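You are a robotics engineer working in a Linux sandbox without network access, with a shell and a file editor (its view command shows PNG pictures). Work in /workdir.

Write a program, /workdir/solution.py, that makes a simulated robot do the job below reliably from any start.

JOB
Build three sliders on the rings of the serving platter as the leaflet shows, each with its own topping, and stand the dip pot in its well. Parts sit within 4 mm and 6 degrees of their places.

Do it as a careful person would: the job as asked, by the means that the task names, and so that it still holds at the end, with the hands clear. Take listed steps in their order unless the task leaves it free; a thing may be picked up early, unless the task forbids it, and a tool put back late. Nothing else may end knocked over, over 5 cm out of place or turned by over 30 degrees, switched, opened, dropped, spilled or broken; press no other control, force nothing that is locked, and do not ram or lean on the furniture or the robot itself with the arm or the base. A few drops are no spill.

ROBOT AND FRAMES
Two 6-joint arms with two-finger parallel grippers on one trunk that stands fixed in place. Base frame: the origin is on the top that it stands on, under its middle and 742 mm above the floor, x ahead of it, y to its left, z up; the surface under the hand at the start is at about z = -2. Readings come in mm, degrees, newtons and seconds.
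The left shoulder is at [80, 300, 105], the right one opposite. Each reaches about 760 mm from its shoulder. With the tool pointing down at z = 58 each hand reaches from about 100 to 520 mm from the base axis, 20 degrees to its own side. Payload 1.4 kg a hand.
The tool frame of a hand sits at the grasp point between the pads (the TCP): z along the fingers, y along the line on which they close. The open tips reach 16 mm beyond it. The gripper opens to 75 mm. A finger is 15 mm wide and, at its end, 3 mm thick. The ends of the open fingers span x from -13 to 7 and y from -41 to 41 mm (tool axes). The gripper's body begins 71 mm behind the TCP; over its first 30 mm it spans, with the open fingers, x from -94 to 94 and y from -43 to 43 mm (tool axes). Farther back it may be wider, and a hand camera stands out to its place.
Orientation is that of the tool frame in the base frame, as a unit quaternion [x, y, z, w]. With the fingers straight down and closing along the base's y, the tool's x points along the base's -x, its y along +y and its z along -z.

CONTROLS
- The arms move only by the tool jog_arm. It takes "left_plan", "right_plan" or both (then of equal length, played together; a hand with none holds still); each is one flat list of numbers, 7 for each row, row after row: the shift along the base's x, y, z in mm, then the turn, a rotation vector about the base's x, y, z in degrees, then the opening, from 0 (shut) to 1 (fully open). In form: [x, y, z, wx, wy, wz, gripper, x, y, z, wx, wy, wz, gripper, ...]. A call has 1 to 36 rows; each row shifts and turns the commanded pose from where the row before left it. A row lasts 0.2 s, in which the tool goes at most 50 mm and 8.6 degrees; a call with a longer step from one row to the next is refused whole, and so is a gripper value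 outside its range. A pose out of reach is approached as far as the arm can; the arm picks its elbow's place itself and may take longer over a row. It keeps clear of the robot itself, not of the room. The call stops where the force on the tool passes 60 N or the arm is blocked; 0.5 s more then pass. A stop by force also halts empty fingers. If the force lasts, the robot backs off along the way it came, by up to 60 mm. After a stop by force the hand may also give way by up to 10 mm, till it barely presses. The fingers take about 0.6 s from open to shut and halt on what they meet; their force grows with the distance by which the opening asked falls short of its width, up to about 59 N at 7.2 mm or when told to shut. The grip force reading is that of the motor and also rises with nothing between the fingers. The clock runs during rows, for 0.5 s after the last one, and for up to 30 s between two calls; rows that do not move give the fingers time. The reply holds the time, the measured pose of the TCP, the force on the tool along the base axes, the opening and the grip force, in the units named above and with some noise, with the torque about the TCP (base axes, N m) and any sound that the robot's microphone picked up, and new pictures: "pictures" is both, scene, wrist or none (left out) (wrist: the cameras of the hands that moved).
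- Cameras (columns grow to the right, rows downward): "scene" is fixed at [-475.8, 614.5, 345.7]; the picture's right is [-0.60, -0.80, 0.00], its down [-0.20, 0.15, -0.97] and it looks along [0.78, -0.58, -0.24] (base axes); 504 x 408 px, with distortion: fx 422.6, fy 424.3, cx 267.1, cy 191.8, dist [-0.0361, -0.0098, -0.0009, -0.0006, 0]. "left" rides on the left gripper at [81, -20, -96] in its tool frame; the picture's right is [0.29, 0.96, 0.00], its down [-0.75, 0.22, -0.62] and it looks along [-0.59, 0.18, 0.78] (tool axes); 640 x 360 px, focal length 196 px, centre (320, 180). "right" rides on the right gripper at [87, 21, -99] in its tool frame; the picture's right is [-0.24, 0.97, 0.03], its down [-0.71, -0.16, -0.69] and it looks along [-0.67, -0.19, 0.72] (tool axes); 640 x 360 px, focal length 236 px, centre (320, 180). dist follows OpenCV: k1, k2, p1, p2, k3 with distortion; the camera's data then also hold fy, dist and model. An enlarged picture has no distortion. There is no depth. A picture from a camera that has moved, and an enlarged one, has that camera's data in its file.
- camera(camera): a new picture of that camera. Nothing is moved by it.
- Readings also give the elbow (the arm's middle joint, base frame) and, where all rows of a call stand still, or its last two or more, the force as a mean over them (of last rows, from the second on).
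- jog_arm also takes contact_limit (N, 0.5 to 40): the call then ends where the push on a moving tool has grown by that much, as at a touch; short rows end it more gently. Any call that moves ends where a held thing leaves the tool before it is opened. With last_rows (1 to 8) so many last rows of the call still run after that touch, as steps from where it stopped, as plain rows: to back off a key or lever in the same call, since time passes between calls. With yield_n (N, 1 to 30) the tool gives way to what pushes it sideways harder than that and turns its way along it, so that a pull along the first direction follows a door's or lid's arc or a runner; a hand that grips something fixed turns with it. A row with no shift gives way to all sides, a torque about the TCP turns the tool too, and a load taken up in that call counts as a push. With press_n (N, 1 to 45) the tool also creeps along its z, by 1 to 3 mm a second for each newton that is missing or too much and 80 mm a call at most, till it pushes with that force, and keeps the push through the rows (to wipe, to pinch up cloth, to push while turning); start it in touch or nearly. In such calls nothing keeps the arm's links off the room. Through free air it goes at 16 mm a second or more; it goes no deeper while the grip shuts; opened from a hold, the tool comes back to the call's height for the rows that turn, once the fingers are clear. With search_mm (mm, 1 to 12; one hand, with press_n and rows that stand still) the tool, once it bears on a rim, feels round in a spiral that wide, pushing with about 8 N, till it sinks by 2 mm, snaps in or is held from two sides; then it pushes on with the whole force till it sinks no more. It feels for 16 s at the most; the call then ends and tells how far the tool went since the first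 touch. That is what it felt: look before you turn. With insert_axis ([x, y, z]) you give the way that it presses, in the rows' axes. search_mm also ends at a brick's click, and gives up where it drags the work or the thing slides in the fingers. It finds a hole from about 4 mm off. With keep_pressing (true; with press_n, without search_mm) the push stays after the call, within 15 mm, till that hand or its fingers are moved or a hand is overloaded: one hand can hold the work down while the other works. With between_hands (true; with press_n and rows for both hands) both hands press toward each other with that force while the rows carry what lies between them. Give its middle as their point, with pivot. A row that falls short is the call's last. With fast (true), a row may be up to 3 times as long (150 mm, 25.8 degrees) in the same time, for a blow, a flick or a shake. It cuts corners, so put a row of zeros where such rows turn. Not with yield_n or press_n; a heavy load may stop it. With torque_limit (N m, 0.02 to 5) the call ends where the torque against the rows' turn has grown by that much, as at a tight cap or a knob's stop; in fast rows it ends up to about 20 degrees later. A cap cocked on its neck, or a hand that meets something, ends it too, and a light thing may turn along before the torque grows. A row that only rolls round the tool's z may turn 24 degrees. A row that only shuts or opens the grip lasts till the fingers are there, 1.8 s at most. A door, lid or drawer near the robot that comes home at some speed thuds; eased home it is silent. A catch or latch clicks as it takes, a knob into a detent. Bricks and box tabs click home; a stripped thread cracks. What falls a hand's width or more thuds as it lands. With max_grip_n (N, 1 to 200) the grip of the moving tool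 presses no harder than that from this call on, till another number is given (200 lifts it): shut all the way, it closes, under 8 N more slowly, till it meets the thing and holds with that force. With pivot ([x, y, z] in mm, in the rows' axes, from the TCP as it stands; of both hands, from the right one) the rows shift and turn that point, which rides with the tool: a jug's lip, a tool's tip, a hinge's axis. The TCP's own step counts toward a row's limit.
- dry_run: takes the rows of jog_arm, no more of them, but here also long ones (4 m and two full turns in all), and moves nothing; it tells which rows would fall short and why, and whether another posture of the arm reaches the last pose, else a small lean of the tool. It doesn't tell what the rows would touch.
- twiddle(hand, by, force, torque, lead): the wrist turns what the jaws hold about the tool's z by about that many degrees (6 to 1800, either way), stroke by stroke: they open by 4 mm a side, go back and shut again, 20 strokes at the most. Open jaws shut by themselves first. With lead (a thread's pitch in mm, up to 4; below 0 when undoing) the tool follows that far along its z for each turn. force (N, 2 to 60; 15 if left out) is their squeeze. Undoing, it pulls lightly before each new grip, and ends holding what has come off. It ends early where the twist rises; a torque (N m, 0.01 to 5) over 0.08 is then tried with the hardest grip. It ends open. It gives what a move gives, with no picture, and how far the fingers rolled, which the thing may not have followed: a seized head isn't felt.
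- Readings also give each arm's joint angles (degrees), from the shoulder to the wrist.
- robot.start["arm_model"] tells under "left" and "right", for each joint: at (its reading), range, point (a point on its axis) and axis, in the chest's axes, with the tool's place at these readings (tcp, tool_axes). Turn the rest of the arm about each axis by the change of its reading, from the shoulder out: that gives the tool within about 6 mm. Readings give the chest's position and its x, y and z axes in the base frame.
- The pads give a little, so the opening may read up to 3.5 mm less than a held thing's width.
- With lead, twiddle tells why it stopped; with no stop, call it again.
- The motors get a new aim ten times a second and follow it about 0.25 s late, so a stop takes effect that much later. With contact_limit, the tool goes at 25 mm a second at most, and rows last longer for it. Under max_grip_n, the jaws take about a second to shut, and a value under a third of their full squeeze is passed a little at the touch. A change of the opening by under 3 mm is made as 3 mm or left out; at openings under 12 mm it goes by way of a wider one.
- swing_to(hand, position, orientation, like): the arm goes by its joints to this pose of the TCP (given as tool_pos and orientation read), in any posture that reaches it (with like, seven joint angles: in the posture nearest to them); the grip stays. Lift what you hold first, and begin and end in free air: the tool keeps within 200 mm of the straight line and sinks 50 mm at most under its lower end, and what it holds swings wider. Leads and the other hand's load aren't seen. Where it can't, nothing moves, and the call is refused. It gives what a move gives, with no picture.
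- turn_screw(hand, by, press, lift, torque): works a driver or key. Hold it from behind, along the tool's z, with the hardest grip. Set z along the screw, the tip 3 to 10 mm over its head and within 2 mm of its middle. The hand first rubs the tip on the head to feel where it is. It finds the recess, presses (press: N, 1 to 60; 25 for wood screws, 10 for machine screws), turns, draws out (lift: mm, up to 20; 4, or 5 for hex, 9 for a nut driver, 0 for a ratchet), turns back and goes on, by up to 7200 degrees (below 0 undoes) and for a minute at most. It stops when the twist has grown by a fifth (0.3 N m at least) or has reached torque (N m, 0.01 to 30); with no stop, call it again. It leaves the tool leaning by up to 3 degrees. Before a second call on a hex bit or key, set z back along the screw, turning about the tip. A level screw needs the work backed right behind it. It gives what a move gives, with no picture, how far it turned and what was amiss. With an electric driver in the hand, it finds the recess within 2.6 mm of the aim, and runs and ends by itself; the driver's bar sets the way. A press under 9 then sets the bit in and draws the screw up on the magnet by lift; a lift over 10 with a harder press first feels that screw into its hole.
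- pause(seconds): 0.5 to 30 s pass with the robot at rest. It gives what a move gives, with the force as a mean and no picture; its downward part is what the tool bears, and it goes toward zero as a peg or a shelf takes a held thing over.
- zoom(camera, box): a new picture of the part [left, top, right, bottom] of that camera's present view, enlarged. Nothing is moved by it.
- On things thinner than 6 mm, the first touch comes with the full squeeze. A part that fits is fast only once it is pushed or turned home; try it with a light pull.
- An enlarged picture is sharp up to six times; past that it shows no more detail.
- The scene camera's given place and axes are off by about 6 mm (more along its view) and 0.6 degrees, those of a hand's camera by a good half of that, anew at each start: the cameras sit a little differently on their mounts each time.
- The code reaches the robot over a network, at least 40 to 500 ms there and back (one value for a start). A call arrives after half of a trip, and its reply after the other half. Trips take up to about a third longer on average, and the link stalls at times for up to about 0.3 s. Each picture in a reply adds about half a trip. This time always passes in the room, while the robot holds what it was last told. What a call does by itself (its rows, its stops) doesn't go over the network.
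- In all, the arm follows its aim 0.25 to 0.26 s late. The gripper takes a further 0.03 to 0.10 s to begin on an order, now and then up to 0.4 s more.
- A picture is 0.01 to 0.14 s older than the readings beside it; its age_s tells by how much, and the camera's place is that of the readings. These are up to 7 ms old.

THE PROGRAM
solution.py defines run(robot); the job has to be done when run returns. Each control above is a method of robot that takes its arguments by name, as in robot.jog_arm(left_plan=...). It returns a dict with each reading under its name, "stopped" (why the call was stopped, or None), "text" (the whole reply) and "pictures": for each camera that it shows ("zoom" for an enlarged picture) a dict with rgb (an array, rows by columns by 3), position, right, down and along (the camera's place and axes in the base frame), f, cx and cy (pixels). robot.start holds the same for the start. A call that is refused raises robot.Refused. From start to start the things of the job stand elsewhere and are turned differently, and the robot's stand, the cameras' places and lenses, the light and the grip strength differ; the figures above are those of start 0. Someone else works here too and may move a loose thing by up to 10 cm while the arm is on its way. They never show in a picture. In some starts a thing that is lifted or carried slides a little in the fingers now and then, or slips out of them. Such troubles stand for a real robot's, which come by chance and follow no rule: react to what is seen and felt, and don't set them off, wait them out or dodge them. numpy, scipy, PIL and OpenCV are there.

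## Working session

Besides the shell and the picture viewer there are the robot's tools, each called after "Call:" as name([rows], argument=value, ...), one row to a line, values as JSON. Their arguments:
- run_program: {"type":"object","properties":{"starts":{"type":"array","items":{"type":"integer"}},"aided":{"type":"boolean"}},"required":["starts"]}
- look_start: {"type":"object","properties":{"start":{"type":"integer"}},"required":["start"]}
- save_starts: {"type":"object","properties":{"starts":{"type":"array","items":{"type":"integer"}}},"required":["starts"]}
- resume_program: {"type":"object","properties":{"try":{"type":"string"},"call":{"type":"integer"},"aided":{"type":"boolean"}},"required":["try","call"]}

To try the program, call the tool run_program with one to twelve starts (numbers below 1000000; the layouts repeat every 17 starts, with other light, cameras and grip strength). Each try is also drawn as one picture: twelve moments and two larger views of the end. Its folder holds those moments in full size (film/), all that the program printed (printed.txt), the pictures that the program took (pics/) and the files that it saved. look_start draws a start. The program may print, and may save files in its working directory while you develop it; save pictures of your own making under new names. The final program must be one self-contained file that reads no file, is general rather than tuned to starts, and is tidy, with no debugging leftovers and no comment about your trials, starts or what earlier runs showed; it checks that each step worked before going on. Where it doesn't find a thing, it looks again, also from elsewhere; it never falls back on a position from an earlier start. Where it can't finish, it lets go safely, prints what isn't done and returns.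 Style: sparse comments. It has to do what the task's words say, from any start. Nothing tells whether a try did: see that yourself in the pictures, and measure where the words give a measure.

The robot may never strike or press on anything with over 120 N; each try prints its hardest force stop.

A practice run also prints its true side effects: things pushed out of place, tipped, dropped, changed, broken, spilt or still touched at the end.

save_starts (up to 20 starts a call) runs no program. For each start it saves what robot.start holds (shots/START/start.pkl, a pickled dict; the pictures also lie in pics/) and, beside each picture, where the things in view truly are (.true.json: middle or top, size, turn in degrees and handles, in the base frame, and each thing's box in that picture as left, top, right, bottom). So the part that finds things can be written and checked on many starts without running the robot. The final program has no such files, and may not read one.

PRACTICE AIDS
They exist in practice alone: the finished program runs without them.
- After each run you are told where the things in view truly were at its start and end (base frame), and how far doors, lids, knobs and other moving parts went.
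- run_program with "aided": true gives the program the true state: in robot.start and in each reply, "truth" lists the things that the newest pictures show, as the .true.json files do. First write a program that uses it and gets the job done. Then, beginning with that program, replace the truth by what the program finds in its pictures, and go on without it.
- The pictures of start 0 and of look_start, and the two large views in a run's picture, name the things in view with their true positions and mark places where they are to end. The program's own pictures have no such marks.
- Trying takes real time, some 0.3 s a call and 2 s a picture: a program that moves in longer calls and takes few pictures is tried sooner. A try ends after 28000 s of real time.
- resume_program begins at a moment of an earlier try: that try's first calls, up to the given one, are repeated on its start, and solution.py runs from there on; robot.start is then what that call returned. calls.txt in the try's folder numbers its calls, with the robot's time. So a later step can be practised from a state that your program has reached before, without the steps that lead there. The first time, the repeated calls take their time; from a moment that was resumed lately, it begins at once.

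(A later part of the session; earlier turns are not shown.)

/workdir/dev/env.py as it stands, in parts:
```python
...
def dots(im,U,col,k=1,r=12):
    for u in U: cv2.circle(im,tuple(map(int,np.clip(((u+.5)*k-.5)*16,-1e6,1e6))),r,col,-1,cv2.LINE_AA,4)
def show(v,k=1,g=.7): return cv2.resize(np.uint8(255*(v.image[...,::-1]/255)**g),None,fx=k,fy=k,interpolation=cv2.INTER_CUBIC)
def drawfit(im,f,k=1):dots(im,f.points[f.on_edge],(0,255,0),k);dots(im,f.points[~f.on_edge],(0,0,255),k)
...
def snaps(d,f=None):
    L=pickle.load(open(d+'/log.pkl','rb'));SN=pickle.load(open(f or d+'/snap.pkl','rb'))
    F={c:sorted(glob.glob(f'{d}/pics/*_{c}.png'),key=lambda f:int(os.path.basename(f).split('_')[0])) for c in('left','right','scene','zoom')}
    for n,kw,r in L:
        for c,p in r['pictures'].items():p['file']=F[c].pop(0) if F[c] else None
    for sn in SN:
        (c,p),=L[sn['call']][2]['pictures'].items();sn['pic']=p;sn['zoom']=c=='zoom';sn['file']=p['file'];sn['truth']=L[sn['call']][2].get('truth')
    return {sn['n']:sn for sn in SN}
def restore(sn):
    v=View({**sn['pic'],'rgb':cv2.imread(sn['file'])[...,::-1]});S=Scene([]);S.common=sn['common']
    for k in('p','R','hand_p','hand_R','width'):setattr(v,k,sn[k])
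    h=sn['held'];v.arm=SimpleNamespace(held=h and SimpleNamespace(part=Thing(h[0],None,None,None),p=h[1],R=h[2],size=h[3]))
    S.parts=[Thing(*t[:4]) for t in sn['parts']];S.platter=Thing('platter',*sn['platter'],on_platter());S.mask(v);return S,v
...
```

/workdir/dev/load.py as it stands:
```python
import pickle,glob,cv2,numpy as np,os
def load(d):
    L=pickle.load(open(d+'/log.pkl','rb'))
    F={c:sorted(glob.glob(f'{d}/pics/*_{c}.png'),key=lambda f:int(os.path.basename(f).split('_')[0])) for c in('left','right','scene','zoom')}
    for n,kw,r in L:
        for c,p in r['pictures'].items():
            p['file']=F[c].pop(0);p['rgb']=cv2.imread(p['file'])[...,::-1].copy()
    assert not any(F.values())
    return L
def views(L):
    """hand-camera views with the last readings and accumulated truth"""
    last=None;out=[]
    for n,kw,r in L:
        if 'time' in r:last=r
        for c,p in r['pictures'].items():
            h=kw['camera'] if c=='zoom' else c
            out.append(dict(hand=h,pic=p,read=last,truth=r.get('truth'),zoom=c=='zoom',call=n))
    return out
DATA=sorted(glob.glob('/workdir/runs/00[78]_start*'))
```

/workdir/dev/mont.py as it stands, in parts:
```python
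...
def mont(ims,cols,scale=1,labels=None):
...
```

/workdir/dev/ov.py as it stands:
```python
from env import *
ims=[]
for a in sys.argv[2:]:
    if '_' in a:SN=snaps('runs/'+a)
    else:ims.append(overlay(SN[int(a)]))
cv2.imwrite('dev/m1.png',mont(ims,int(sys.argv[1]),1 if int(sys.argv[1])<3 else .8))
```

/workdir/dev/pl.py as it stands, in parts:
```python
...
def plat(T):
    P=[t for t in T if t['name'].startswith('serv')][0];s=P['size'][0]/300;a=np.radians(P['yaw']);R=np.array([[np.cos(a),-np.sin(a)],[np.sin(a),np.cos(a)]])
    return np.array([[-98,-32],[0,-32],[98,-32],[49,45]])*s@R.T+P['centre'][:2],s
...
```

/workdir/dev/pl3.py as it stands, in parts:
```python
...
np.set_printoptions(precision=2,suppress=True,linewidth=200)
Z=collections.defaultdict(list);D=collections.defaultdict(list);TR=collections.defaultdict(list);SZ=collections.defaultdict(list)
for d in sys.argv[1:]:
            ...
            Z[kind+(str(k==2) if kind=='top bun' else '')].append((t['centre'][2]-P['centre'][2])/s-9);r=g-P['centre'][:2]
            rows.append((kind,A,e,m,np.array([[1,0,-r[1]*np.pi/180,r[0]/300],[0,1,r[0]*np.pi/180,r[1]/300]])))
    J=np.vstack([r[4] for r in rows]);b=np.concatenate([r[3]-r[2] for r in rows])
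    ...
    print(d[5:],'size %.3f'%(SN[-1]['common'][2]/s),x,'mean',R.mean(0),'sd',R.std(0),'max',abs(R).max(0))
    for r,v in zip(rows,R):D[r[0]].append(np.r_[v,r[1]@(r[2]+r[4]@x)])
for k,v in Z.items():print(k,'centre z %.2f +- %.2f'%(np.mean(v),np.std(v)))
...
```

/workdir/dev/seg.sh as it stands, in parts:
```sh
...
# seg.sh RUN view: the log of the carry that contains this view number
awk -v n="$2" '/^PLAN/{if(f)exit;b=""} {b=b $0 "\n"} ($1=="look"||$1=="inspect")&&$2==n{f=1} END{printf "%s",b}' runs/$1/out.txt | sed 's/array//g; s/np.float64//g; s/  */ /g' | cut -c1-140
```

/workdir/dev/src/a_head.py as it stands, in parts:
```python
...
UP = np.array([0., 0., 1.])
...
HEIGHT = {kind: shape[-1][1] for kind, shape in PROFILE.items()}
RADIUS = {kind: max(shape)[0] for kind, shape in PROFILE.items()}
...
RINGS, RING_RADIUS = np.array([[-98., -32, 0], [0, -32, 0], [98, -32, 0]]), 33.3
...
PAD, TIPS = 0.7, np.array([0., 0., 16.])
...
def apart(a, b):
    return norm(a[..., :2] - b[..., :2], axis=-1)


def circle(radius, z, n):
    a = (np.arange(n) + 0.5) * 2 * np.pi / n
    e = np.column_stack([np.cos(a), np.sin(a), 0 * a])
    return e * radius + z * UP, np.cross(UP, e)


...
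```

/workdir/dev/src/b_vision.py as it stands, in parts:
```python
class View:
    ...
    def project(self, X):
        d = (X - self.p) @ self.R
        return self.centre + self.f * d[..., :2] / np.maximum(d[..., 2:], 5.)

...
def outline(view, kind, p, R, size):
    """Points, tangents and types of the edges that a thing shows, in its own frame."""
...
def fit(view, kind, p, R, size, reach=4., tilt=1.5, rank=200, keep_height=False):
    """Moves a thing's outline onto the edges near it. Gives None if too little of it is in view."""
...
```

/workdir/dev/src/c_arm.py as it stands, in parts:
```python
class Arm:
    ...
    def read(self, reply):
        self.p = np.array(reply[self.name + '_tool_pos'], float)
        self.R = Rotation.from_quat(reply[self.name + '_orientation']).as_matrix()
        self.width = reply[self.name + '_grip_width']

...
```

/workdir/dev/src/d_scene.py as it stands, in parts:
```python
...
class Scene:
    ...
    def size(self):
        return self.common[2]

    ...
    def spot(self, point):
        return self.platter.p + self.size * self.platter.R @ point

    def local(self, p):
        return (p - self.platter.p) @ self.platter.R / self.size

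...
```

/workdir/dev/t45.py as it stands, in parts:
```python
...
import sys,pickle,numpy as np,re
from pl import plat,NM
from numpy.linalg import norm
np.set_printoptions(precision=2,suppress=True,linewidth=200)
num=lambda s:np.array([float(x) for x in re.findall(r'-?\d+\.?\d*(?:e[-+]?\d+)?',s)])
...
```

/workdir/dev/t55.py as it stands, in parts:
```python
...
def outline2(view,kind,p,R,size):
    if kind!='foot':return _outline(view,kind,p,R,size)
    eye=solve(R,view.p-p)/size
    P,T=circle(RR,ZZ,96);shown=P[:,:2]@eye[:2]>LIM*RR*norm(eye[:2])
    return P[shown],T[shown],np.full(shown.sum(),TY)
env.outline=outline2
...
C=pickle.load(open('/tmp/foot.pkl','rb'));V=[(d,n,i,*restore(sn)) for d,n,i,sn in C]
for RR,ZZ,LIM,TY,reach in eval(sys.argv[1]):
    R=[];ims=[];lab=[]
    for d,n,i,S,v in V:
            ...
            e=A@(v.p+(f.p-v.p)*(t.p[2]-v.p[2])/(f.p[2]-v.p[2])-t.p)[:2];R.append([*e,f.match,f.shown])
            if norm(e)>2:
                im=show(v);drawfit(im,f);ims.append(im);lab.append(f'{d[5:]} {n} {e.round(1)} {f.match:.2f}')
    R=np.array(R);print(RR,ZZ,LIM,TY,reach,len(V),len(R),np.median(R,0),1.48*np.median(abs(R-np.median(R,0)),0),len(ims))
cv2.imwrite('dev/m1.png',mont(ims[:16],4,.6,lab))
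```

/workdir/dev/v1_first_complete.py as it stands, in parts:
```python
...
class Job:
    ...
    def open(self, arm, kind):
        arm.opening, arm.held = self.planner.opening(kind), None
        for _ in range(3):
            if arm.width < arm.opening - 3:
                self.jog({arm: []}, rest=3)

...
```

View /workdir/dev/m1.png

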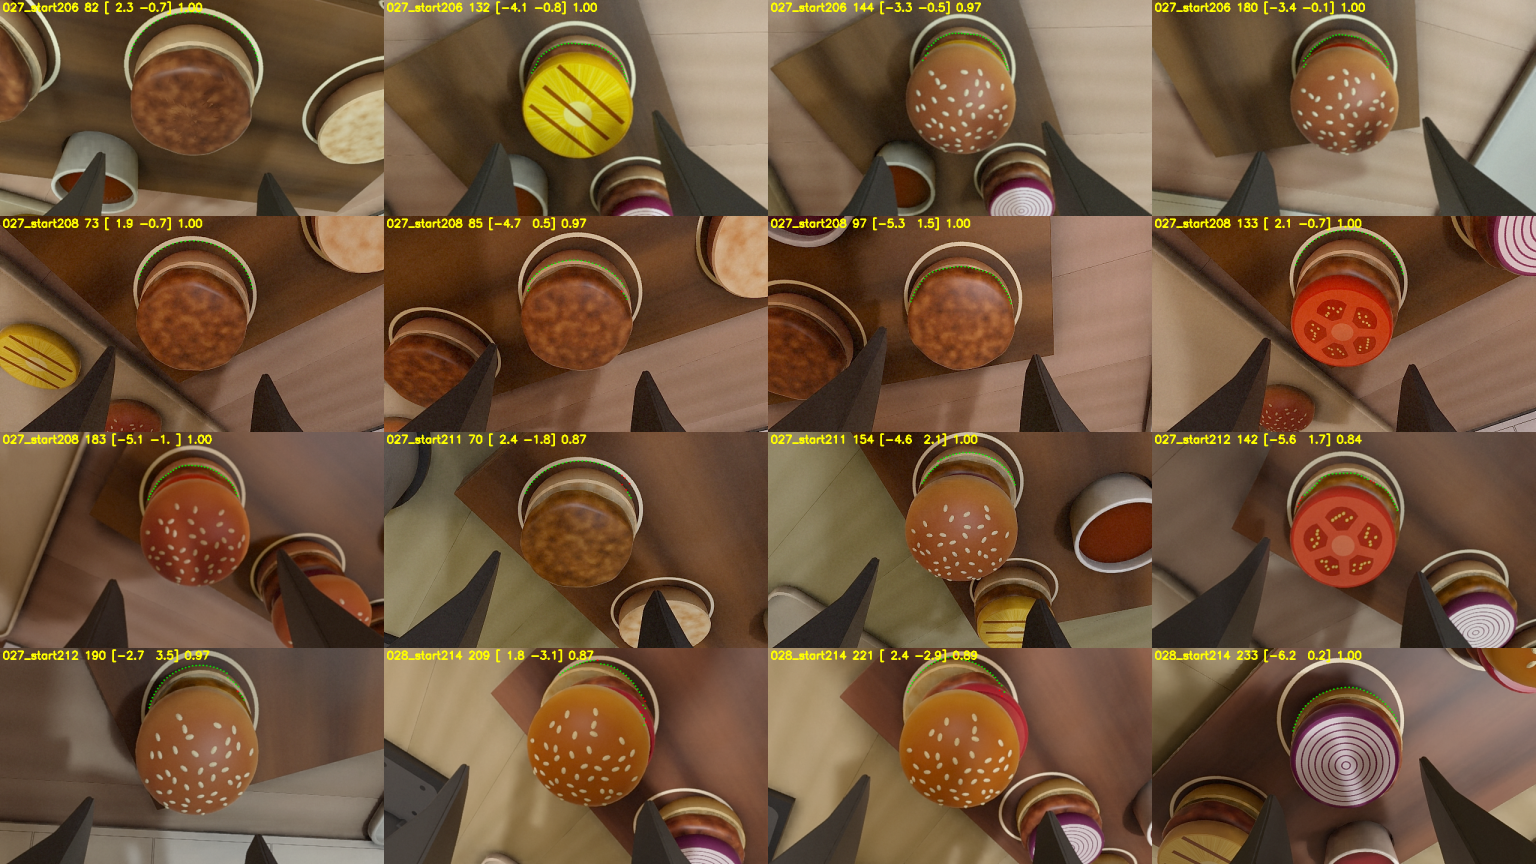

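```bash
cd /workdir; export OMP_NUM_THREADS=1 OPENBLAS_NUM_THREADS=1; python3 - <<'E'
s=open('/workdir/dev/t55.py').read()
s=s.replace("""    P,T=circle(RR,ZZ,96);shown=P[:,:2]@eye[:2]>LIM*RR*norm(eye[:2])
    return P[shown],T[shown],np.full(shown.sum(),TY)""","""    E=[]
    for RR,ZZ,LIM,TY in ED:
        P,T=circle(RR,ZZ,96);shown=P[:,:2]@eye[:2]>LIM*RR*norm(eye[:2]);E.append((P[shown],T[shown],np.full(shown.sum(),TY)))
    return [np.concatenate(x) for x in zip(*E)]""").replace("for RR,ZZ,LIM,TY,reach in eval","for ED,reach in eval").replace("print(RR,ZZ,LIM,TY,","print(ED,")
open('/workdir/dev/t55.py','w').write(s)
E
python3 dev/t55.py "[([(28.6,15.3,.3,'line')],4.),([(28.6,15.3,.3,'line'),(28.5,2.5,.3,'step')],4.),([(29,14.4,.3,'step'),(28,2.5,.3,'colour')],4.),([(29,14.4,.3,'step'),(28,2.5,.3,'step')],3.),([(29,14.4,.3,'step'),(28,2.5,.3,'step')],4.)]"
```

```text
[(28.6, 15.3, 0.3, 'line')] 4.0 304 300 [ 0.23 -0.08  0.95  1.  ] [0.41 0.39 0.04 0.  ] 11
[(28.6, 15.3, 0.3, 'line'), (28.5, 2.5, 0.3, 'step')] 4.0 304 301 [-0.18 -0.03  0.97  1.  ] [0.4  0.31 0.02 0.  ] 10
[(29, 14.4, 0.3, 'step'), (28, 2.5, 0.3, 'colour')] 4.0 304 301 [-0.13 -0.01  1.    1.  ] [0.5  0.31 0.   0.  ] 36
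[(29, 14.4, 0.3, 'step'), (28, 2.5, 0.3, 'step')] 3.0 304 301 [-0.34 -0.02  1.    1.  ] [0.41 0.28 0.   0.  ] 10
[(29, 14.4, 0.3, 'step'), (28, 2.5, 0.3, 'step')] 4.0 304 301 [-0.35 -0.02  1.    1.  ] [0.42 0.28 0.   0.  ] 11
```

View /workdir/dev/m1.png

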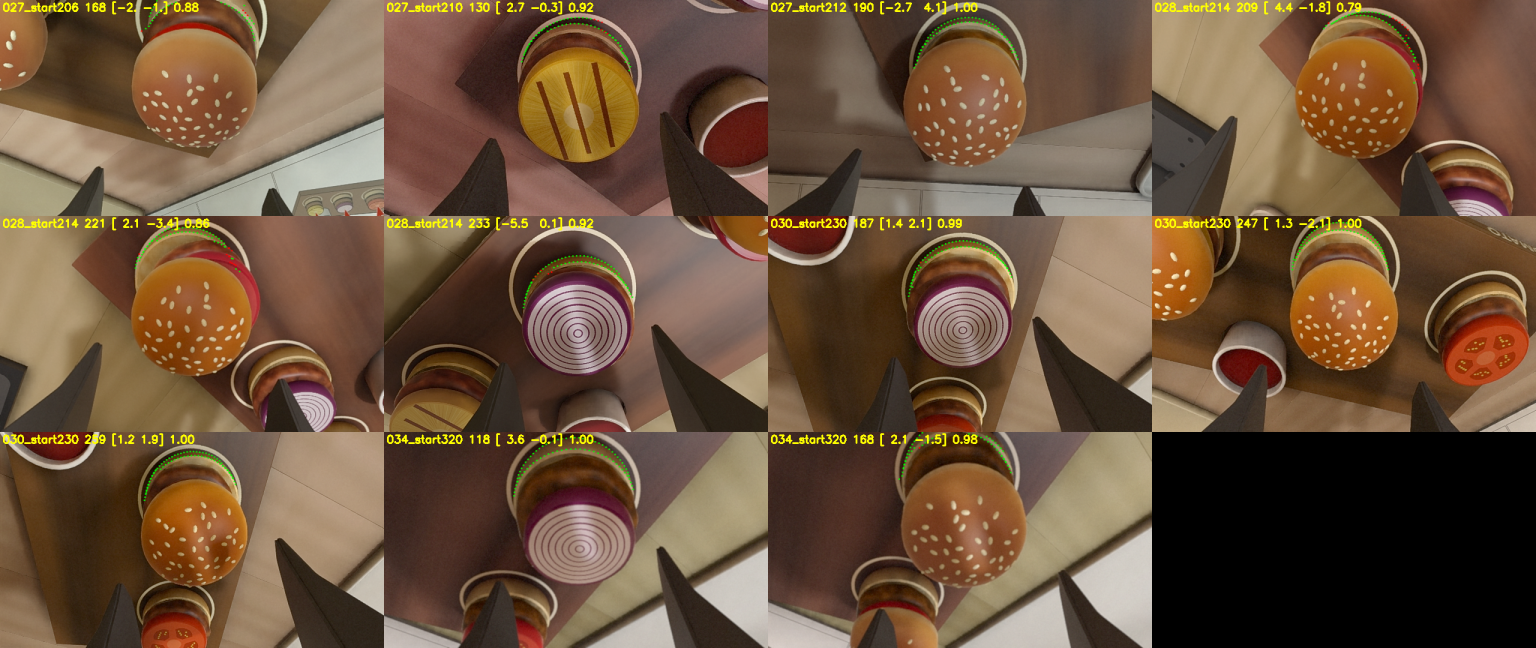

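```bash
cd /workdir; export OMP_NUM_THREADS=1 OPENBLAS_NUM_THREADS=1; cat dev/pl.py | head -12; python3 - <<'E'
s=open('/workdir/dev/t55.py').read()
s=s.replace("""            if norm(e)>2:
""","""            now=v.p+(f.p-v.p)*(t.p[2]-v.p[2])/(f.p[2]-v.p[2]);mid=f.p+9*UP;now=v.p+(mid-v.p)*(t.p[2]+9-v.p[2])/(mid[2]-v.p[2]);k=apart(S.local(t.p),RINGS).argmin();off=(now-S.spot(RINGS[k]))[:2]
            G,s0=plat(T0[d]);tb=[np.array(b['centre'][:2])-G[k] for b in SNS[d,n]['truth'] if b['name']=='bottom bun' and norm(b['centre'][:2]-G[k])<25]
            if tb:DD.append([*(A@(off-tb[0])),*(A@(now-t.p)[:2])])
            if norm(e)>2 or norm(off)>2.8 or (tb and norm(tb[0])>3.3):print('   ',d[5:],n,'moved',(now-t.p)[:2],'dz %.1f'%(f.p-t.p)[2],'off',off,round(norm(off),1),'true',tb,round(f.match,2),round(f.shown,2))
            if norm(e)>2:
""").replace("R=[];ims=[]","DD=[];R=[];ims=[]").replace("for ED,reach in","from pl import plat\nSNS={(d,n):sn for d,n,i,sn in C};T0={d:pickle.load(open(d+'/log.pkl','rb'))[0][2]['truth'] for d in {c[0] for c in C}}\nfor ED,reach in").replace("len(ims))\n","len(ims));DD=np.array(DD);print(np.median(DD,0),1.48*np.median(abs(DD-np.median(DD,0)),0),np.sort(R[:,2])[:12])\n")
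open('/workdir/dev/t55.py','w').write(s)
E
python3 dev/t55.py "[([(28.6,15.3,.3,'line'),(28,2.5,.3,'step')],4.),([(28.6,15.3,.3,'line'),(28,2.5,.3,'step')],6.)]"
```

```text
# pl.py RUN..: per placement: true error in the hand's frame (x toward camera, y closing) before release, after opening, after rising, at the end
import sys,pickle,numpy as np
NM={'bottom bun':'bottom bun','patty':'fried patty','tomato':'tomato slice','onion':'onion slice','pineapple':'pineapple slice','top bun':'sesame top bun','dip pot':'dip pot'}
def plat(T):
    P=[t for t in T if t['name'].startswith('serv')][0];s=P['size'][0]/300;a=np.radians(P['yaw']);R=np.array([[np.cos(a),-np.sin(a)],[np.sin(a),np.cos(a)]])
    return np.array([[-98,-32],[0,-32],[98,-32],[49,45]])*s@R.T+P['centre'][:2],s
if __name__=='__main__':
  for d in sys.argv[1:]:
    L=pickle.load(open(d+'/log.pkl','rb'));SN=pickle.load(open(d+'/snap.pkl','rb'));G,s=plat(L[0][2]['truth']);print(d,'size ratio %.3f'%(SN[-1]['common'][2]/s))
    for i,sn in enumerate(SN[:-1]):
        if sn['held'] and not SN[i+1]['held']:
            kind=sn['held'][0];g=min(G,key=lambda g:np.linalg.norm(g-sn['hand_p'][:2]));y=sn['hand_R'][:2,1];y=y/np.linalg.norm(y);A=np.array([[-y[1],y[0]],y]);out=[]
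    027_start212 190 moved [-2.46  3.55] dz 11.8 off [-2.06  2.94] 3.6 true [array([-0.05, -0.21])] 0.99 0.92
    028_start214 120 moved [1.15 0.25] dz 1.7 off [2.51 2.4 ] 3.5 true [array([1.11, 1.27])] 0.96 1.0
    028_start214 209 moved [-2.74  1.75] dz -0.1 off [-3.46  1.21] 3.7 true [array([-4.05,  0.24])] 0.67 1.0
    028_start214 221 moved [-3.07  0.64] dz 8.1 off [-3.77  0.13] 3.8 true [array([-4.05,  0.24])] 0.78 1.0
    028_start214 233 moved [3.79 3.91] dz 2.3 off [5.11 6.07] 7.9 true [array([5.11, 5.27])] 0.96 1.0
    030_start230 127 moved [-2.05  1.17] dz 0.8 off [-2.   -0.07] 2.0 true [array([-2.54,  0.64])] 0.96 1.0
    030_start230 187 moved [-2.26  0.02] dz 1.1 off [-2.22 -1.2 ] 2.5 true [array([-3.54, -0.36])] 0.96 1.0
    030_start230 247 moved [-2.68 -0.01] dz 0.3 off [-2.64 -1.21] 2.9 true [array([-3.54, -0.36])] 1.0 1.0
    030_start230 259 moved [-1.49  0.01] dz 1.9 off [-1.48 -1.14] 1.9 true [array([-3.54, -0.36])] 0.95 1.0
    031_start223 130 moved [0.93 0.18] dz 5.2 off [ 2.6  -1.12] 2.8 true [array([ 1.12, -1.13])] 0.9 1.0
    031_start225 167 moved [0.4  0.27] dz 4.0 off [0.52 2.91] 3.0 true [array([0.05, 2.74])] 0.95 1.0
    034_start320 118 moved [-2.22 -2.86] dz 1.4 off [-2.33 -1.73] 2.9 true [array([-2.78, -2.98])] 0.96 1.0
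    034_start320 168 moved [-2.09 -2.94] dz 0.2 off [-2.21 -1.81] 2.9 true [array([-2.78, -2.98])] 0.98 0.63
    034_start321 94 moved [ 0.96 -0.11] dz 5.0 off [ 0.9  -1.67] 1.9 true [array([ 0.9 , -3.19])] 0.9 1.0
    034_start321 106 moved [-0.4   0.37] dz -1.4 off [-0.42 -1.23] 1.3 true [array([ 0.9 , -3.19])] 0.92 1.0
    034_start321 178 moved [0.24 0.18] dz 1.9 off [ 0.2  -1.48] 1.5 true [array([ 0.9 , -3.19])] 0.84 1.0
[(28.6, 15.3, 0.3, 'line'), (28, 2.5, 0.3, 'step')] 4.0 304 302 [-0.13 -0.05  0.97  1.  ] [0.51 0.33 0.02 0.  ] 9
[-0.29  0.02 -0.18 -0.05] [0.77 0.62 0.58 0.33] [0.61 0.67 0.69 0.71 0.72 0.78 0.82 0.83 0.84 0.86 0.86 0.87]
    027_start205 155 moved [-3.   -5.14] dz 10.9 off [-2.52 -5.62] 6.2 true [array([0.27, 0.19])] 0.99 1.0
    027_start208 183 moved [-5.64 -4.4 ] dz 10.0 off [-5.6  -3.75] 6.7 true [array([0.05, 0.74])] 0.82 1.0
    027_start210 118 moved [-4.28 -4.75] dz 7.6 off [-4.44 -4.71] 6.5 true [array([-0.58,  0.48])] 0.93 1.0
    027_start211 118 moved [-4.75 -5.48] dz 7.6 off [-4.86 -5.38] 7.3 true [array([ 0.51, -0.52])] 0.78 1.0
    027_start212 190 moved [-2.47  3.55] dz 11.8 off [-2.07  2.95] 3.6 true [array([-0.05, -0.21])] 0.99 0.92
    028_start214 120 moved [1.16 0.25] dz 1.8 off [2.52 2.4 ] 3.5 true [array([1.11, 1.27])] 0.96 1.0
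    028_start214 154 moved [-3.32 -5.34] dz 8.7 off [-4.03 -5.82] 7.1 true [array([-1.05, -1.76])] 0.87 1.0
    028_start214 173 moved [-5.07 -2.56] dz 9.1 off [-6.99 -2.68] 7.5 true [array([-2.73,  0.31])] 0.83 1.0
    028_start214 209 moved [-2.8   1.66] dz 0.4 off [-3.51  1.12] 3.7 true [array([-4.05,  0.24])] 0.67 1.0
    028_start214 221 moved [-3.09  0.65] dz 8.0 off [-3.79  0.14] 3.8 true [array([-4.05,  0.24])] 0.78 1.0
    028_start214 233 moved [3.81 3.93] dz 2.4 off [5.13 6.09] 8.0 true [array([5.11, 5.27])] 0.96 1.0
    030_start218 178 moved [-4.5  -3.94] dz 7.3 off [-3.85 -5.81] 7.0 true [array([ 0.21, -1.98])] 0.89 1.0
    030_start219 169 moved [-4.68  1.41] dz 12.1 off [-5.54  1.28] 5.7 true [array([-0.28, -0.61])] 0.99 1.0
    030_start230 127 moved [-2.08  1.19] dz 0.7 off [-2.02 -0.05] 2.0 true [array([-2.54,  0.64])] 0.96 1.0
    030_start230 187 moved [-2.27  0.01] dz 1.0 off [-2.23 -1.21] 2.5 true [array([-3.54, -0.36])] 0.96 1.0
    030_start230 247 moved [-2.69 -0.01] dz 0.3 off [-2.65 -1.2 ] 2.9 true [array([-3.54, -0.36])] 1.0 1.0
    030_start230 259 moved [-1.5  0. ] dz 1.9 off [-1.49 -1.15] 1.9 true [array([-3.54, -0.36])] 0.95 1.0
    030_start231 118 moved [-3.17 -4.59] dz 7.7 off [-3.65 -5.72] 6.8 true [array([-0.05, -1.76])] 0.92 1.0
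    030_start231 142 moved [-4.44 -3.06] dz 7.7 off [-5.24 -4.13] 6.7 true [array([-0.89, -1.73])] 0.9 1.0
    031_start223 130 moved [0.94 0.19] dz 5.3 off [ 2.6  -1.12] 2.8 true [array([ 1.12, -1.13])] 0.9 1.0
    031_start225 167 moved [0.4  0.27] dz 4.0 off [0.52 2.91] 3.0 true [array([0.05, 2.74])] 0.95 1.0
    034_start314 156 moved [-4.47  2.79] dz 8.2 off [-5.78  3.97] 7.0 true [array([-1.76,  2.35])] 0.83 1.0
    034_start320 118 moved [-2.24 -2.88] dz 1.3 off [-2.36 -1.75] 2.9 true [array([-2.78, -2.98])] 0.96 1.0
    034_start320 168 moved [-2.12 -2.96] dz 0.0 off [-2.24 -1.83] 2.9 true [array([-2.78, -2.98])] 0.98 0.63
    034_start321 70 moved [-5.    2.16] dz 8.0 off [-4.83  3.82] 6.2 true [array([0.54, 1.97])] 1.0 1.0
    034_start321 94 moved [ 0.97 -0.11] dz 5.0 off [ 0.9  -1.67] 1.9 true [array([ 0.9 , -3.19])] 0.9 1.0
    034_start321 106 moved [-0.4   0.37] dz -1.4 off [-0.42 -1.23] 1.3 true [array([ 0.9 , -3.19])] 0.92 1.0
    034_start321 178 moved [0.24 0.18] dz 1.9 off [ 0.2  -1.48] 1.5 true [array([ 0.9 , -3.19])] 0.84 1.0
[(28.6, 15.3, 0.3, 'line'), (28, 2.5, 0.3, 'step')] 6.0 304 302 [-0.09 -0.04  0.97  1.  ] [0.54 0.35 0.02 0.  ] 21
[-0.24  0.05 -0.15 -0.04] [0.83 0.63 0.6  0.36] [0.61 0.67 0.69 0.71 0.72 0.78 0.78 0.82 0.82 0.83 0.83 0.83]
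```

```bash
cd /workdir; export OMP_NUM_THREADS=1 OPENBLAS_NUM_THREADS=1; cat > dev/t56.py <<'E'
from env import *
import collections
G=collections.defaultdict(list)
for d in sorted(glob.glob('runs/02[89]*')+glob.glob('runs/03[014]*')):
    SN=pickle.load(open(d+'/snap.pkl','rb'))
    for a,b in zip(SN,SN[1:]):
        if a['held'] and not b['held'] and apart(a['hand_p'],b['hand_p'])<12:
            k,p,R,s=a['held'];G[k].append(((p-TIPS)@R[:,2]+HEIGHT[k]*s,a['width']-2*RADIUS[k]*s))
for k,v in G.items():
    v=np.array(v);o=np.argsort(v[:,0]);print(k,len(v),np.median(v,0),*v[o[:7]].round(1))
E
python3 dev/t56.py
```

```text
dip pot 28 [18.45 -1.23] [ 2.5 -1.9] [13.5 -1.9] [15.2 -1.3] [15.4 -1.3] [15.9 -0.8] [16.7 -1.7] [17.3 -0.9]
bottom bun 87 [12.3  -6.17] [ 4.1 -8.4] [  5.  -14.6] [ 5.8 -6.9] [  6.1 -11.1] [  8.  -16.7] [ 8.  -7.5] [  8.3 -14.1]
patty 95 [11.15  0.21] [7.9 0.5] [8.9 0.5] [9.  0.3] [ 9.1 -0.7] [ 9.1 -0.5] [9.1 0.1] [ 9.4 -0.6]
tomato 34 [ 7.05 -4.82] [  0.8 -10.7] [ 2.8 -9.7] [ 4.6 -5.5] [  4.8 -10.1] [ 4.8 -7.9] [ 5.4 -4.2] [ 5.8 -8.8]
onion 29 [ 7.23 -0.34] [ 1.4 -1.1] [ 4.2 -1. ] [ 5.7 -0.2] [ 6.3 -0.5] [ 6.3 -0.6] [6.3 0.1] [ 6.4 -0.6]
pineapple 29 [ 8.18 -0.1 ] [ 4.6 -0.8] [ 5.5 -0.7] [ 5.7 -0.2] [ 5.8 -0.3] [6.6 0.1] [6.6 0.2] [ 6.7 -0.2]
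top bun 86 [25.14 -5.08] [21.7 -3. ] [21.7 -2.5] [21.8 -6.1] [21.9 -5.1] [22.  -3.6] [22.5 -5.8] [22.8 -3.9]
```

```bash
cd /workdir; export OMP_NUM_THREADS=1 OPENBLAS_NUM_THREADS=1; python3 dev/pl3.py runs/03[014]* | grep -v "centre z"; python3 dev/ov.py 3 034_start320 142 144 156 168 132 136
```

```text
030_start207 size 0.997 [ 0.04  0.07  0.38 -0.06] mean [0.01 0.02] sd [0.53 0.33] max [1.13 0.78]
030_start216 size 1.003 [ 0.27  0.31 -0.31 -0.32] mean [0.01 0.15] sd [0.63 0.24] max [1.35 0.54]
030_start217 size 1.001 [-0.5   0.17 -0.35 -0.5 ] mean [ 0.18 -0.03] sd [0.78 0.38] max [1.67 1.12]
030_start218 size 1.001 [-0.5   0.36  0.14 -0.47] mean [0.19 0.13] sd [0.72 0.31] max [1.88 0.92]
030_start219 size 0.999 [-0.4   0.15  0.5   0.1 ] mean [0.09 0.  ] sd [0.57 0.28] max [1.1 0.7]
030_start220 size 0.999 [-0.    0.11 -0.27  0.03] mean [-0.06 -0.08] sd [0.76 0.2 ] max [1.54 0.48]
030_start230 size 1.002 [ 0.32 -0.44  0.14 -0.5 ] mean [-0.21 -0.05] sd [0.91 0.4 ] max [2.1  1.06]
030_start231 size 0.998 [-0.13  0.13 -0.21  0.22] mean [-0.05  0.28] sd [0.78 0.29] max [1.76 0.59]
031_start221 size 1.004 [-0.17 -0.06 -0.5   0.1 ] mean [ 0.09 -0.03] sd [0.45 0.26] max [0.81 0.66]
031_start222 size 1.003 [ 0.02  0.28  0.21 -0.05] mean [ 0.37 -0.02] sd [0.76 0.42] max [1.54 0.7 ]
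031_start223 size 1.000 [ 0.5   0.14 -0.31 -0.5 ] mean [-0.15  0.08] sd [0.81 0.36] max [2.07 0.63]
031_start224 size 1.001 [-0.03  0.3   0.31  0.2 ] mean [ 0.   -0.03] sd [0.71 0.3 ] max [1.08 0.77]
031_start225 size 1.003 [ 0.13 -0.07 -0.42 -0.42] mean [0.15 0.22] sd [0.74 0.44] max [1.66 1.12]
031_start226 size 1.001 [-0.5  -0.1  -0.5  -0.14] mean [0.66 0.1 ] sd [0.55 0.37] max [1.55 1.04]
031_start247 size 1.000 [ 0.08 -0.34  0.29 -0.17] mean [0.21 0.07] sd [0.51 0.34] max [1.12 0.53]
034_start314 size 1.009 [-0.43 -0.41  0.13 -0.16] mean [ 0.18 -0.19] sd [0.74 0.43] max [1.68 1.29]
034_start320 size 1.004 [-0.5   0.19  0.1  -0.5 ] mean [0.39 0.43] sd [0.83 0.43] max [2.45 0.94]
034_start321 size 0.996 [-0.35  0.22  0.5   0.05] mean [0.17 0.19] sd [0.59 0.33] max [1.27 0.85]
dip pot    diff/true mean [-0.45 -0.17 -0.2   0.03] sd [0.48 0.34 1.12 0.77] mad sd [0.52 0.28 1.03 0.78]
bottom bun diff/true mean [-0.11  0.08 -0.21 -0.43] sd [0.45 0.41 0.99 1.04] mad sd [0.5  0.37 1.1  0.82]
patty      diff/true mean [-0.06  0.07 -0.17 -0.55] sd [0.68 0.3  1.24 0.89] mad sd [0.58 0.29 1.08 0.78]
pineapple  diff/true mean [ 0.26  0.11 -0.08  0.05] sd [0.42 0.25 0.89 0.69] mad sd [0.45 0.28 0.88 0.52]
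tomato     diff/true mean [ 0.69  0.15 -0.08 -0.26] sd [0.58 0.34 1.44 1.01] mad sd [0.75 0.27 1.52 1.1 ]
onion      diff/true mean [-0.03 -0.02  0.47  0.62] sd [0.36 0.35 0.64 1.12] mad sd [0.32 0.4  0.79 1.29]
top bun    diff/true mean [ 0.41  0.08 -0.37  0.11] sd [0.96 0.43 1.11 0.9 ] mad sd [0.68 0.38 0.91 0.68]
```

View /workdir/dev/m1.png

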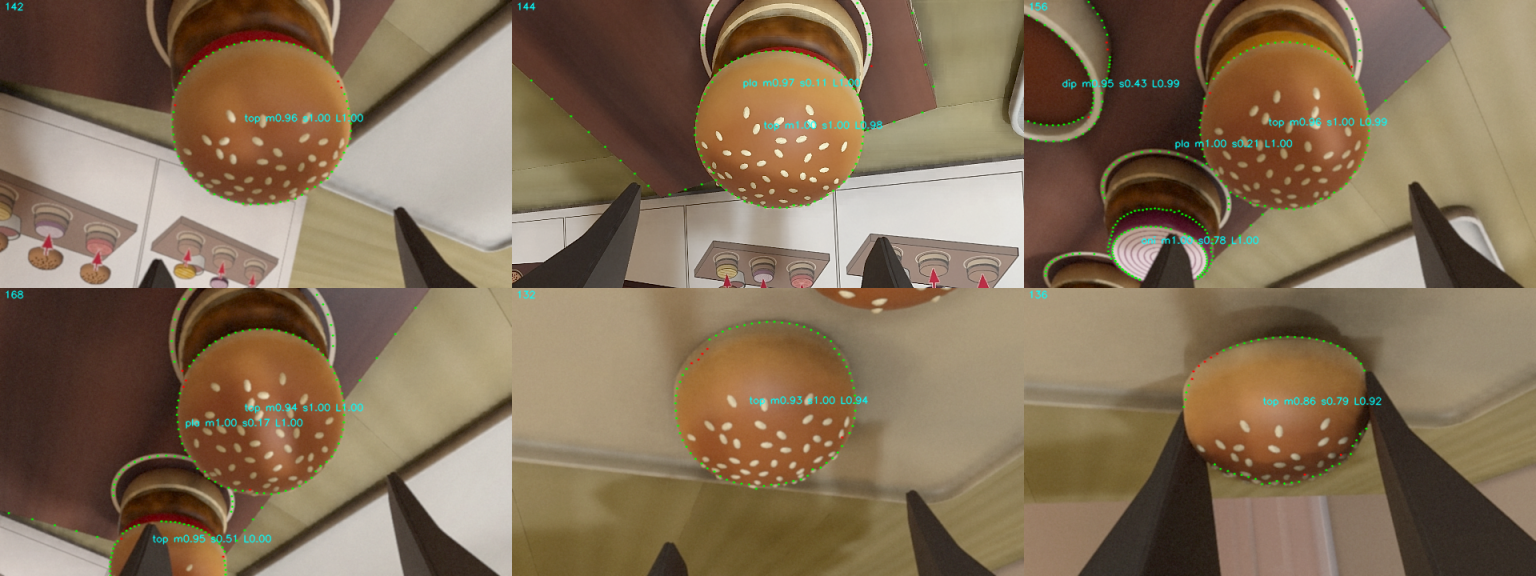

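```bash
cd /workdir; export OMP_NUM_THREADS=1 OPENBLAS_NUM_THREADS=1; python3 - <<'E'
s=open('/workdir/dev/pl3.py').read()
s=s.replace("r[1]/300]])))","r[1]/300]]),norm((a['parts'][-1][1]-a['p'])[:2])/(a['p'][2]-a['parts'][-1][1][2]-8),a['n']))")
s=s.replace("    for r,v in zip(rows,R):","    for r,v in zip(rows,R):W[r[0]].append((r[5],v[0],d[5:],r[6]))\n    for r,v in zip(rows,R):").replace("Z=collections","W=collections.defaultdict(list);Z=collections",1)
s+="""
for k,l in W.items():
    v=np.array([x[:2] for x in l]);o=np.argsort(v[:,0]);print(k,*['tan %.2f: %.2f+-%.2f'%(c[:,0].mean(),c[:,1].mean(),c[:,1].std()) for c in np.array_split(v[o],4)],sep=' | ')
print([(round(a,2),round(b,1),c,e) for a,b,c,e in W['top bun'] if abs(b)>1.5])
"""
open('/workdir/dev/pl5.py','w').write(s)
E
python3 dev/pl5.py runs/03[014]* runs/027* | grep -v "^0\|tray" | sed 's/np.float64//g'
```

```text
dip pot centre z 12.02 +- 0.59
bottom bun centre z 7.87 +- 0.33
patty centre z 22.91 +- 0.39
pineapple centre z 35.27 +- 0.29
tomato centre z 34.77 +- 0.43
onion centre z 34.95 +- 0.36
top bunTrue centre z 54.80 +- 0.40
top bunFalse centre z 53.71 +- 0.42
dip pot    diff/true mean [-0.33 -0.13 -0.25  0.11] sd [0.68 0.34 1.08 0.75] mad sd [0.42 0.26 1.08 0.77]
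bottom bun diff/true mean [-0.13  0.07 -0.31 -0.36] sd [0.44 0.41 0.93 1.  ] mad sd [0.54 0.37 0.85 0.84]
patty      diff/true mean [-0.03  0.06 -0.14 -0.59] sd [0.67 0.39 1.19 0.9 ] mad sd [0.55 0.34 1.13 0.83]
pineapple  diff/true mean [ 0.27  0.06 -0.15  0.1 ] sd [0.48 0.45 1.03 0.83] mad sd [0.48 0.3  0.97 0.7 ]
tomato     diff/true mean [ 0.65  0.17  0.08 -0.36] sd [0.56 0.39 1.35 1.15] mad sd [0.72 0.38 1.13 1.31]
onion      diff/true mean [ 0.12 -0.05  0.17  0.83] sd [0.49 0.32 0.84 1.03] mad sd [0.58 0.34 0.87 1.05]
top bun    diff/true mean [ 0.47  0.11 -0.28  0.14] sd [0.89 0.6  1.12 1.05] mad sd [0.65 0.4  1.07 0.79]
dip pot | tan 0.47: -0.59+-0.30 | tan 0.55: -0.41+-0.50 | tan 0.62: -0.36+-0.50 | tan 0.80: 0.08+-1.06
bottom bun | tan 0.52: -0.10+-0.40 | tan 0.56: -0.04+-0.42 | tan 0.61: -0.20+-0.50 | tan 0.90: -0.17+-0.43
patty | tan 0.54: 0.14+-0.40 | tan 0.59: -0.00+-0.72 | tan 0.75: -0.21+-0.59 | tan 0.96: -0.04+-0.84
pineapple | tan 0.54: 0.21+-0.55 | tan 0.59: 0.35+-0.49 | tan 0.77: 0.25+-0.33 | tan 1.10: 0.30+-0.53
tomato | tan 0.53: 0.58+-0.31 | tan 0.62: 0.50+-0.54 | tan 0.80: 0.95+-0.69 | tan 1.14: 0.58+-0.52
onion | tan 0.56: 0.08+-0.33 | tan 0.61: -0.02+-0.43 | tan 0.74: 0.12+-0.61 | tan 1.09: 0.29+-0.47
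top bun | tan 0.50: -0.02+-0.93 | tan 0.62: 0.63+-0.86 | tan 0.69: 0.52+-0.98 | tan 0.89: 0.75+-0.51
[((0.67), (-1.6), '030_start217', 172), ((0.52), (1.7), '030_start217', 265), ((0.69), (-2.1), '030_start230', 247), ((0.67), (1.7), '030_start231', 167), ((0.67), (1.5), '031_start222', 154), ((0.5), (-2.1), '031_start223', 154), ((0.67), (1.5), '031_start226', 155), ((0.68), (1.7), '034_start314', 180), ((0.69), (1.6), '034_start314', 204), ((1.21), (2.4), '034_start320', 142), ((0.67), (1.7), '027_start212', 166)]
```

```bash
cd /workdir; export OMP_NUM_THREADS=1 OPENBLAS_NUM_THREADS=1; cat > dev/t57.py <<'E'
from env import *
ims=[];lab=[]
for d,n,e in [('030_start217',172,-1.6),('030_start230',247,-2.1),('031_start223',154,-2.1),('034_start314',180,1.7),('030_start231',167,1.7),('030_start217',265,1.7),('034_start314',204,1.6),('034_start320',142,2.4),('031_start226',155,1.5)]:
    sn=snaps('runs/'+d)[n];S,v=restore(sn);t=S.parts[-1];pre=sn['pre'];im=show(v)
    f=fit(v,t.kind,pre[2][-1][1],t.R,S.size,8.,.3,v.rank[t],True);drawfit(im,f)
    P=outline(v,t.kind,t.p,t.R,S.size)[0];dots(im,v.project(t.p+S.size*P),(255,0,0))
    k=apart(S.local(t.p),RINGS).argmin();dots(im,v.project(S.spot(RINGS[k])+S.size*circle(RING_RADIUS,0,60)[0]),(255,0,255))
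    y=v.hand_R[:2,1]/norm(v.hand_R[:2,1]);A=np.array([[-y[1],y[0]],y])
    print(d,n,e,'fit-map',A@(f.p-t.p)[:2],(f.p-t.p)[2].round(1),f.match,[ (b['size'],b['tilt']) for b in sn['truth'] if 'sesame' in b['name'] and norm(b['centre'][:2]-t.p[:2])<30],S.size.round(3),S.common[-2:])
    ims.append(im[:,90:550]);lab.append(f'{d} {e}')
cv2.imwrite('dev/m1.png',mont(ims,3,1,lab))
E
python3 dev/t57.py
```

```text
030_start217 172 -1.6 fit-map [0.02 0.3 ] -1.7 0.9722222222222222 [([57.0, 57.0, 28.0], 0)] 0.991 [ 0.01 -0.49]
030_start230 247 -2.1 fit-map [2.72 0.04] -1.0 1.0 [([58.0, 58.0, 28.0], 0)] 0.998 [-0.   -0.32]
031_start223 154 -2.1 fit-map [0.44 0.48] -2.5 1.0 [([56.0, 56.0, 27.0], 0)] 0.97 [ 0.01 -0.42]
034_start314 180 1.7 fit-map [-0.57 -0.12] 0.4 1.0 [([59.0, 59.0, 28.0], 0)] 1.018 [ 0.   -0.49]
030_start231 167 1.7 fit-map [-0.15 -0.  ] 0.1 0.9444444444444444 [([62.0, 62.0, 30.0], 0)] 1.065 [ 0.   -0.56]
030_start217 265 1.7 fit-map [-0.5   0.01] 0.9 0.9444444444444444 [([57.0, 57.0, 28.0], 0)] 0.991 [-0.   -0.29]
034_start314 204 1.6 fit-map [-0.43 -0.07] 0.2 1.0 [([59.0, 59.0, 28.0], 0)] 1.019 [ 0.   -0.49]
034_start320 142 2.4 fit-map [-1.02 -0.43] -0.2 0.9722222222222222 [([60.0, 60.0, 29.0], 0)] 1.048 [-0.01 -0.37]
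031_start226 155 1.5 fit-map [-0.19 -0.2 ] 0.1 0.9722222222222222 [([55.0, 55.0, 27.0], 0)] 0.954 [-0.   -0.34]
```

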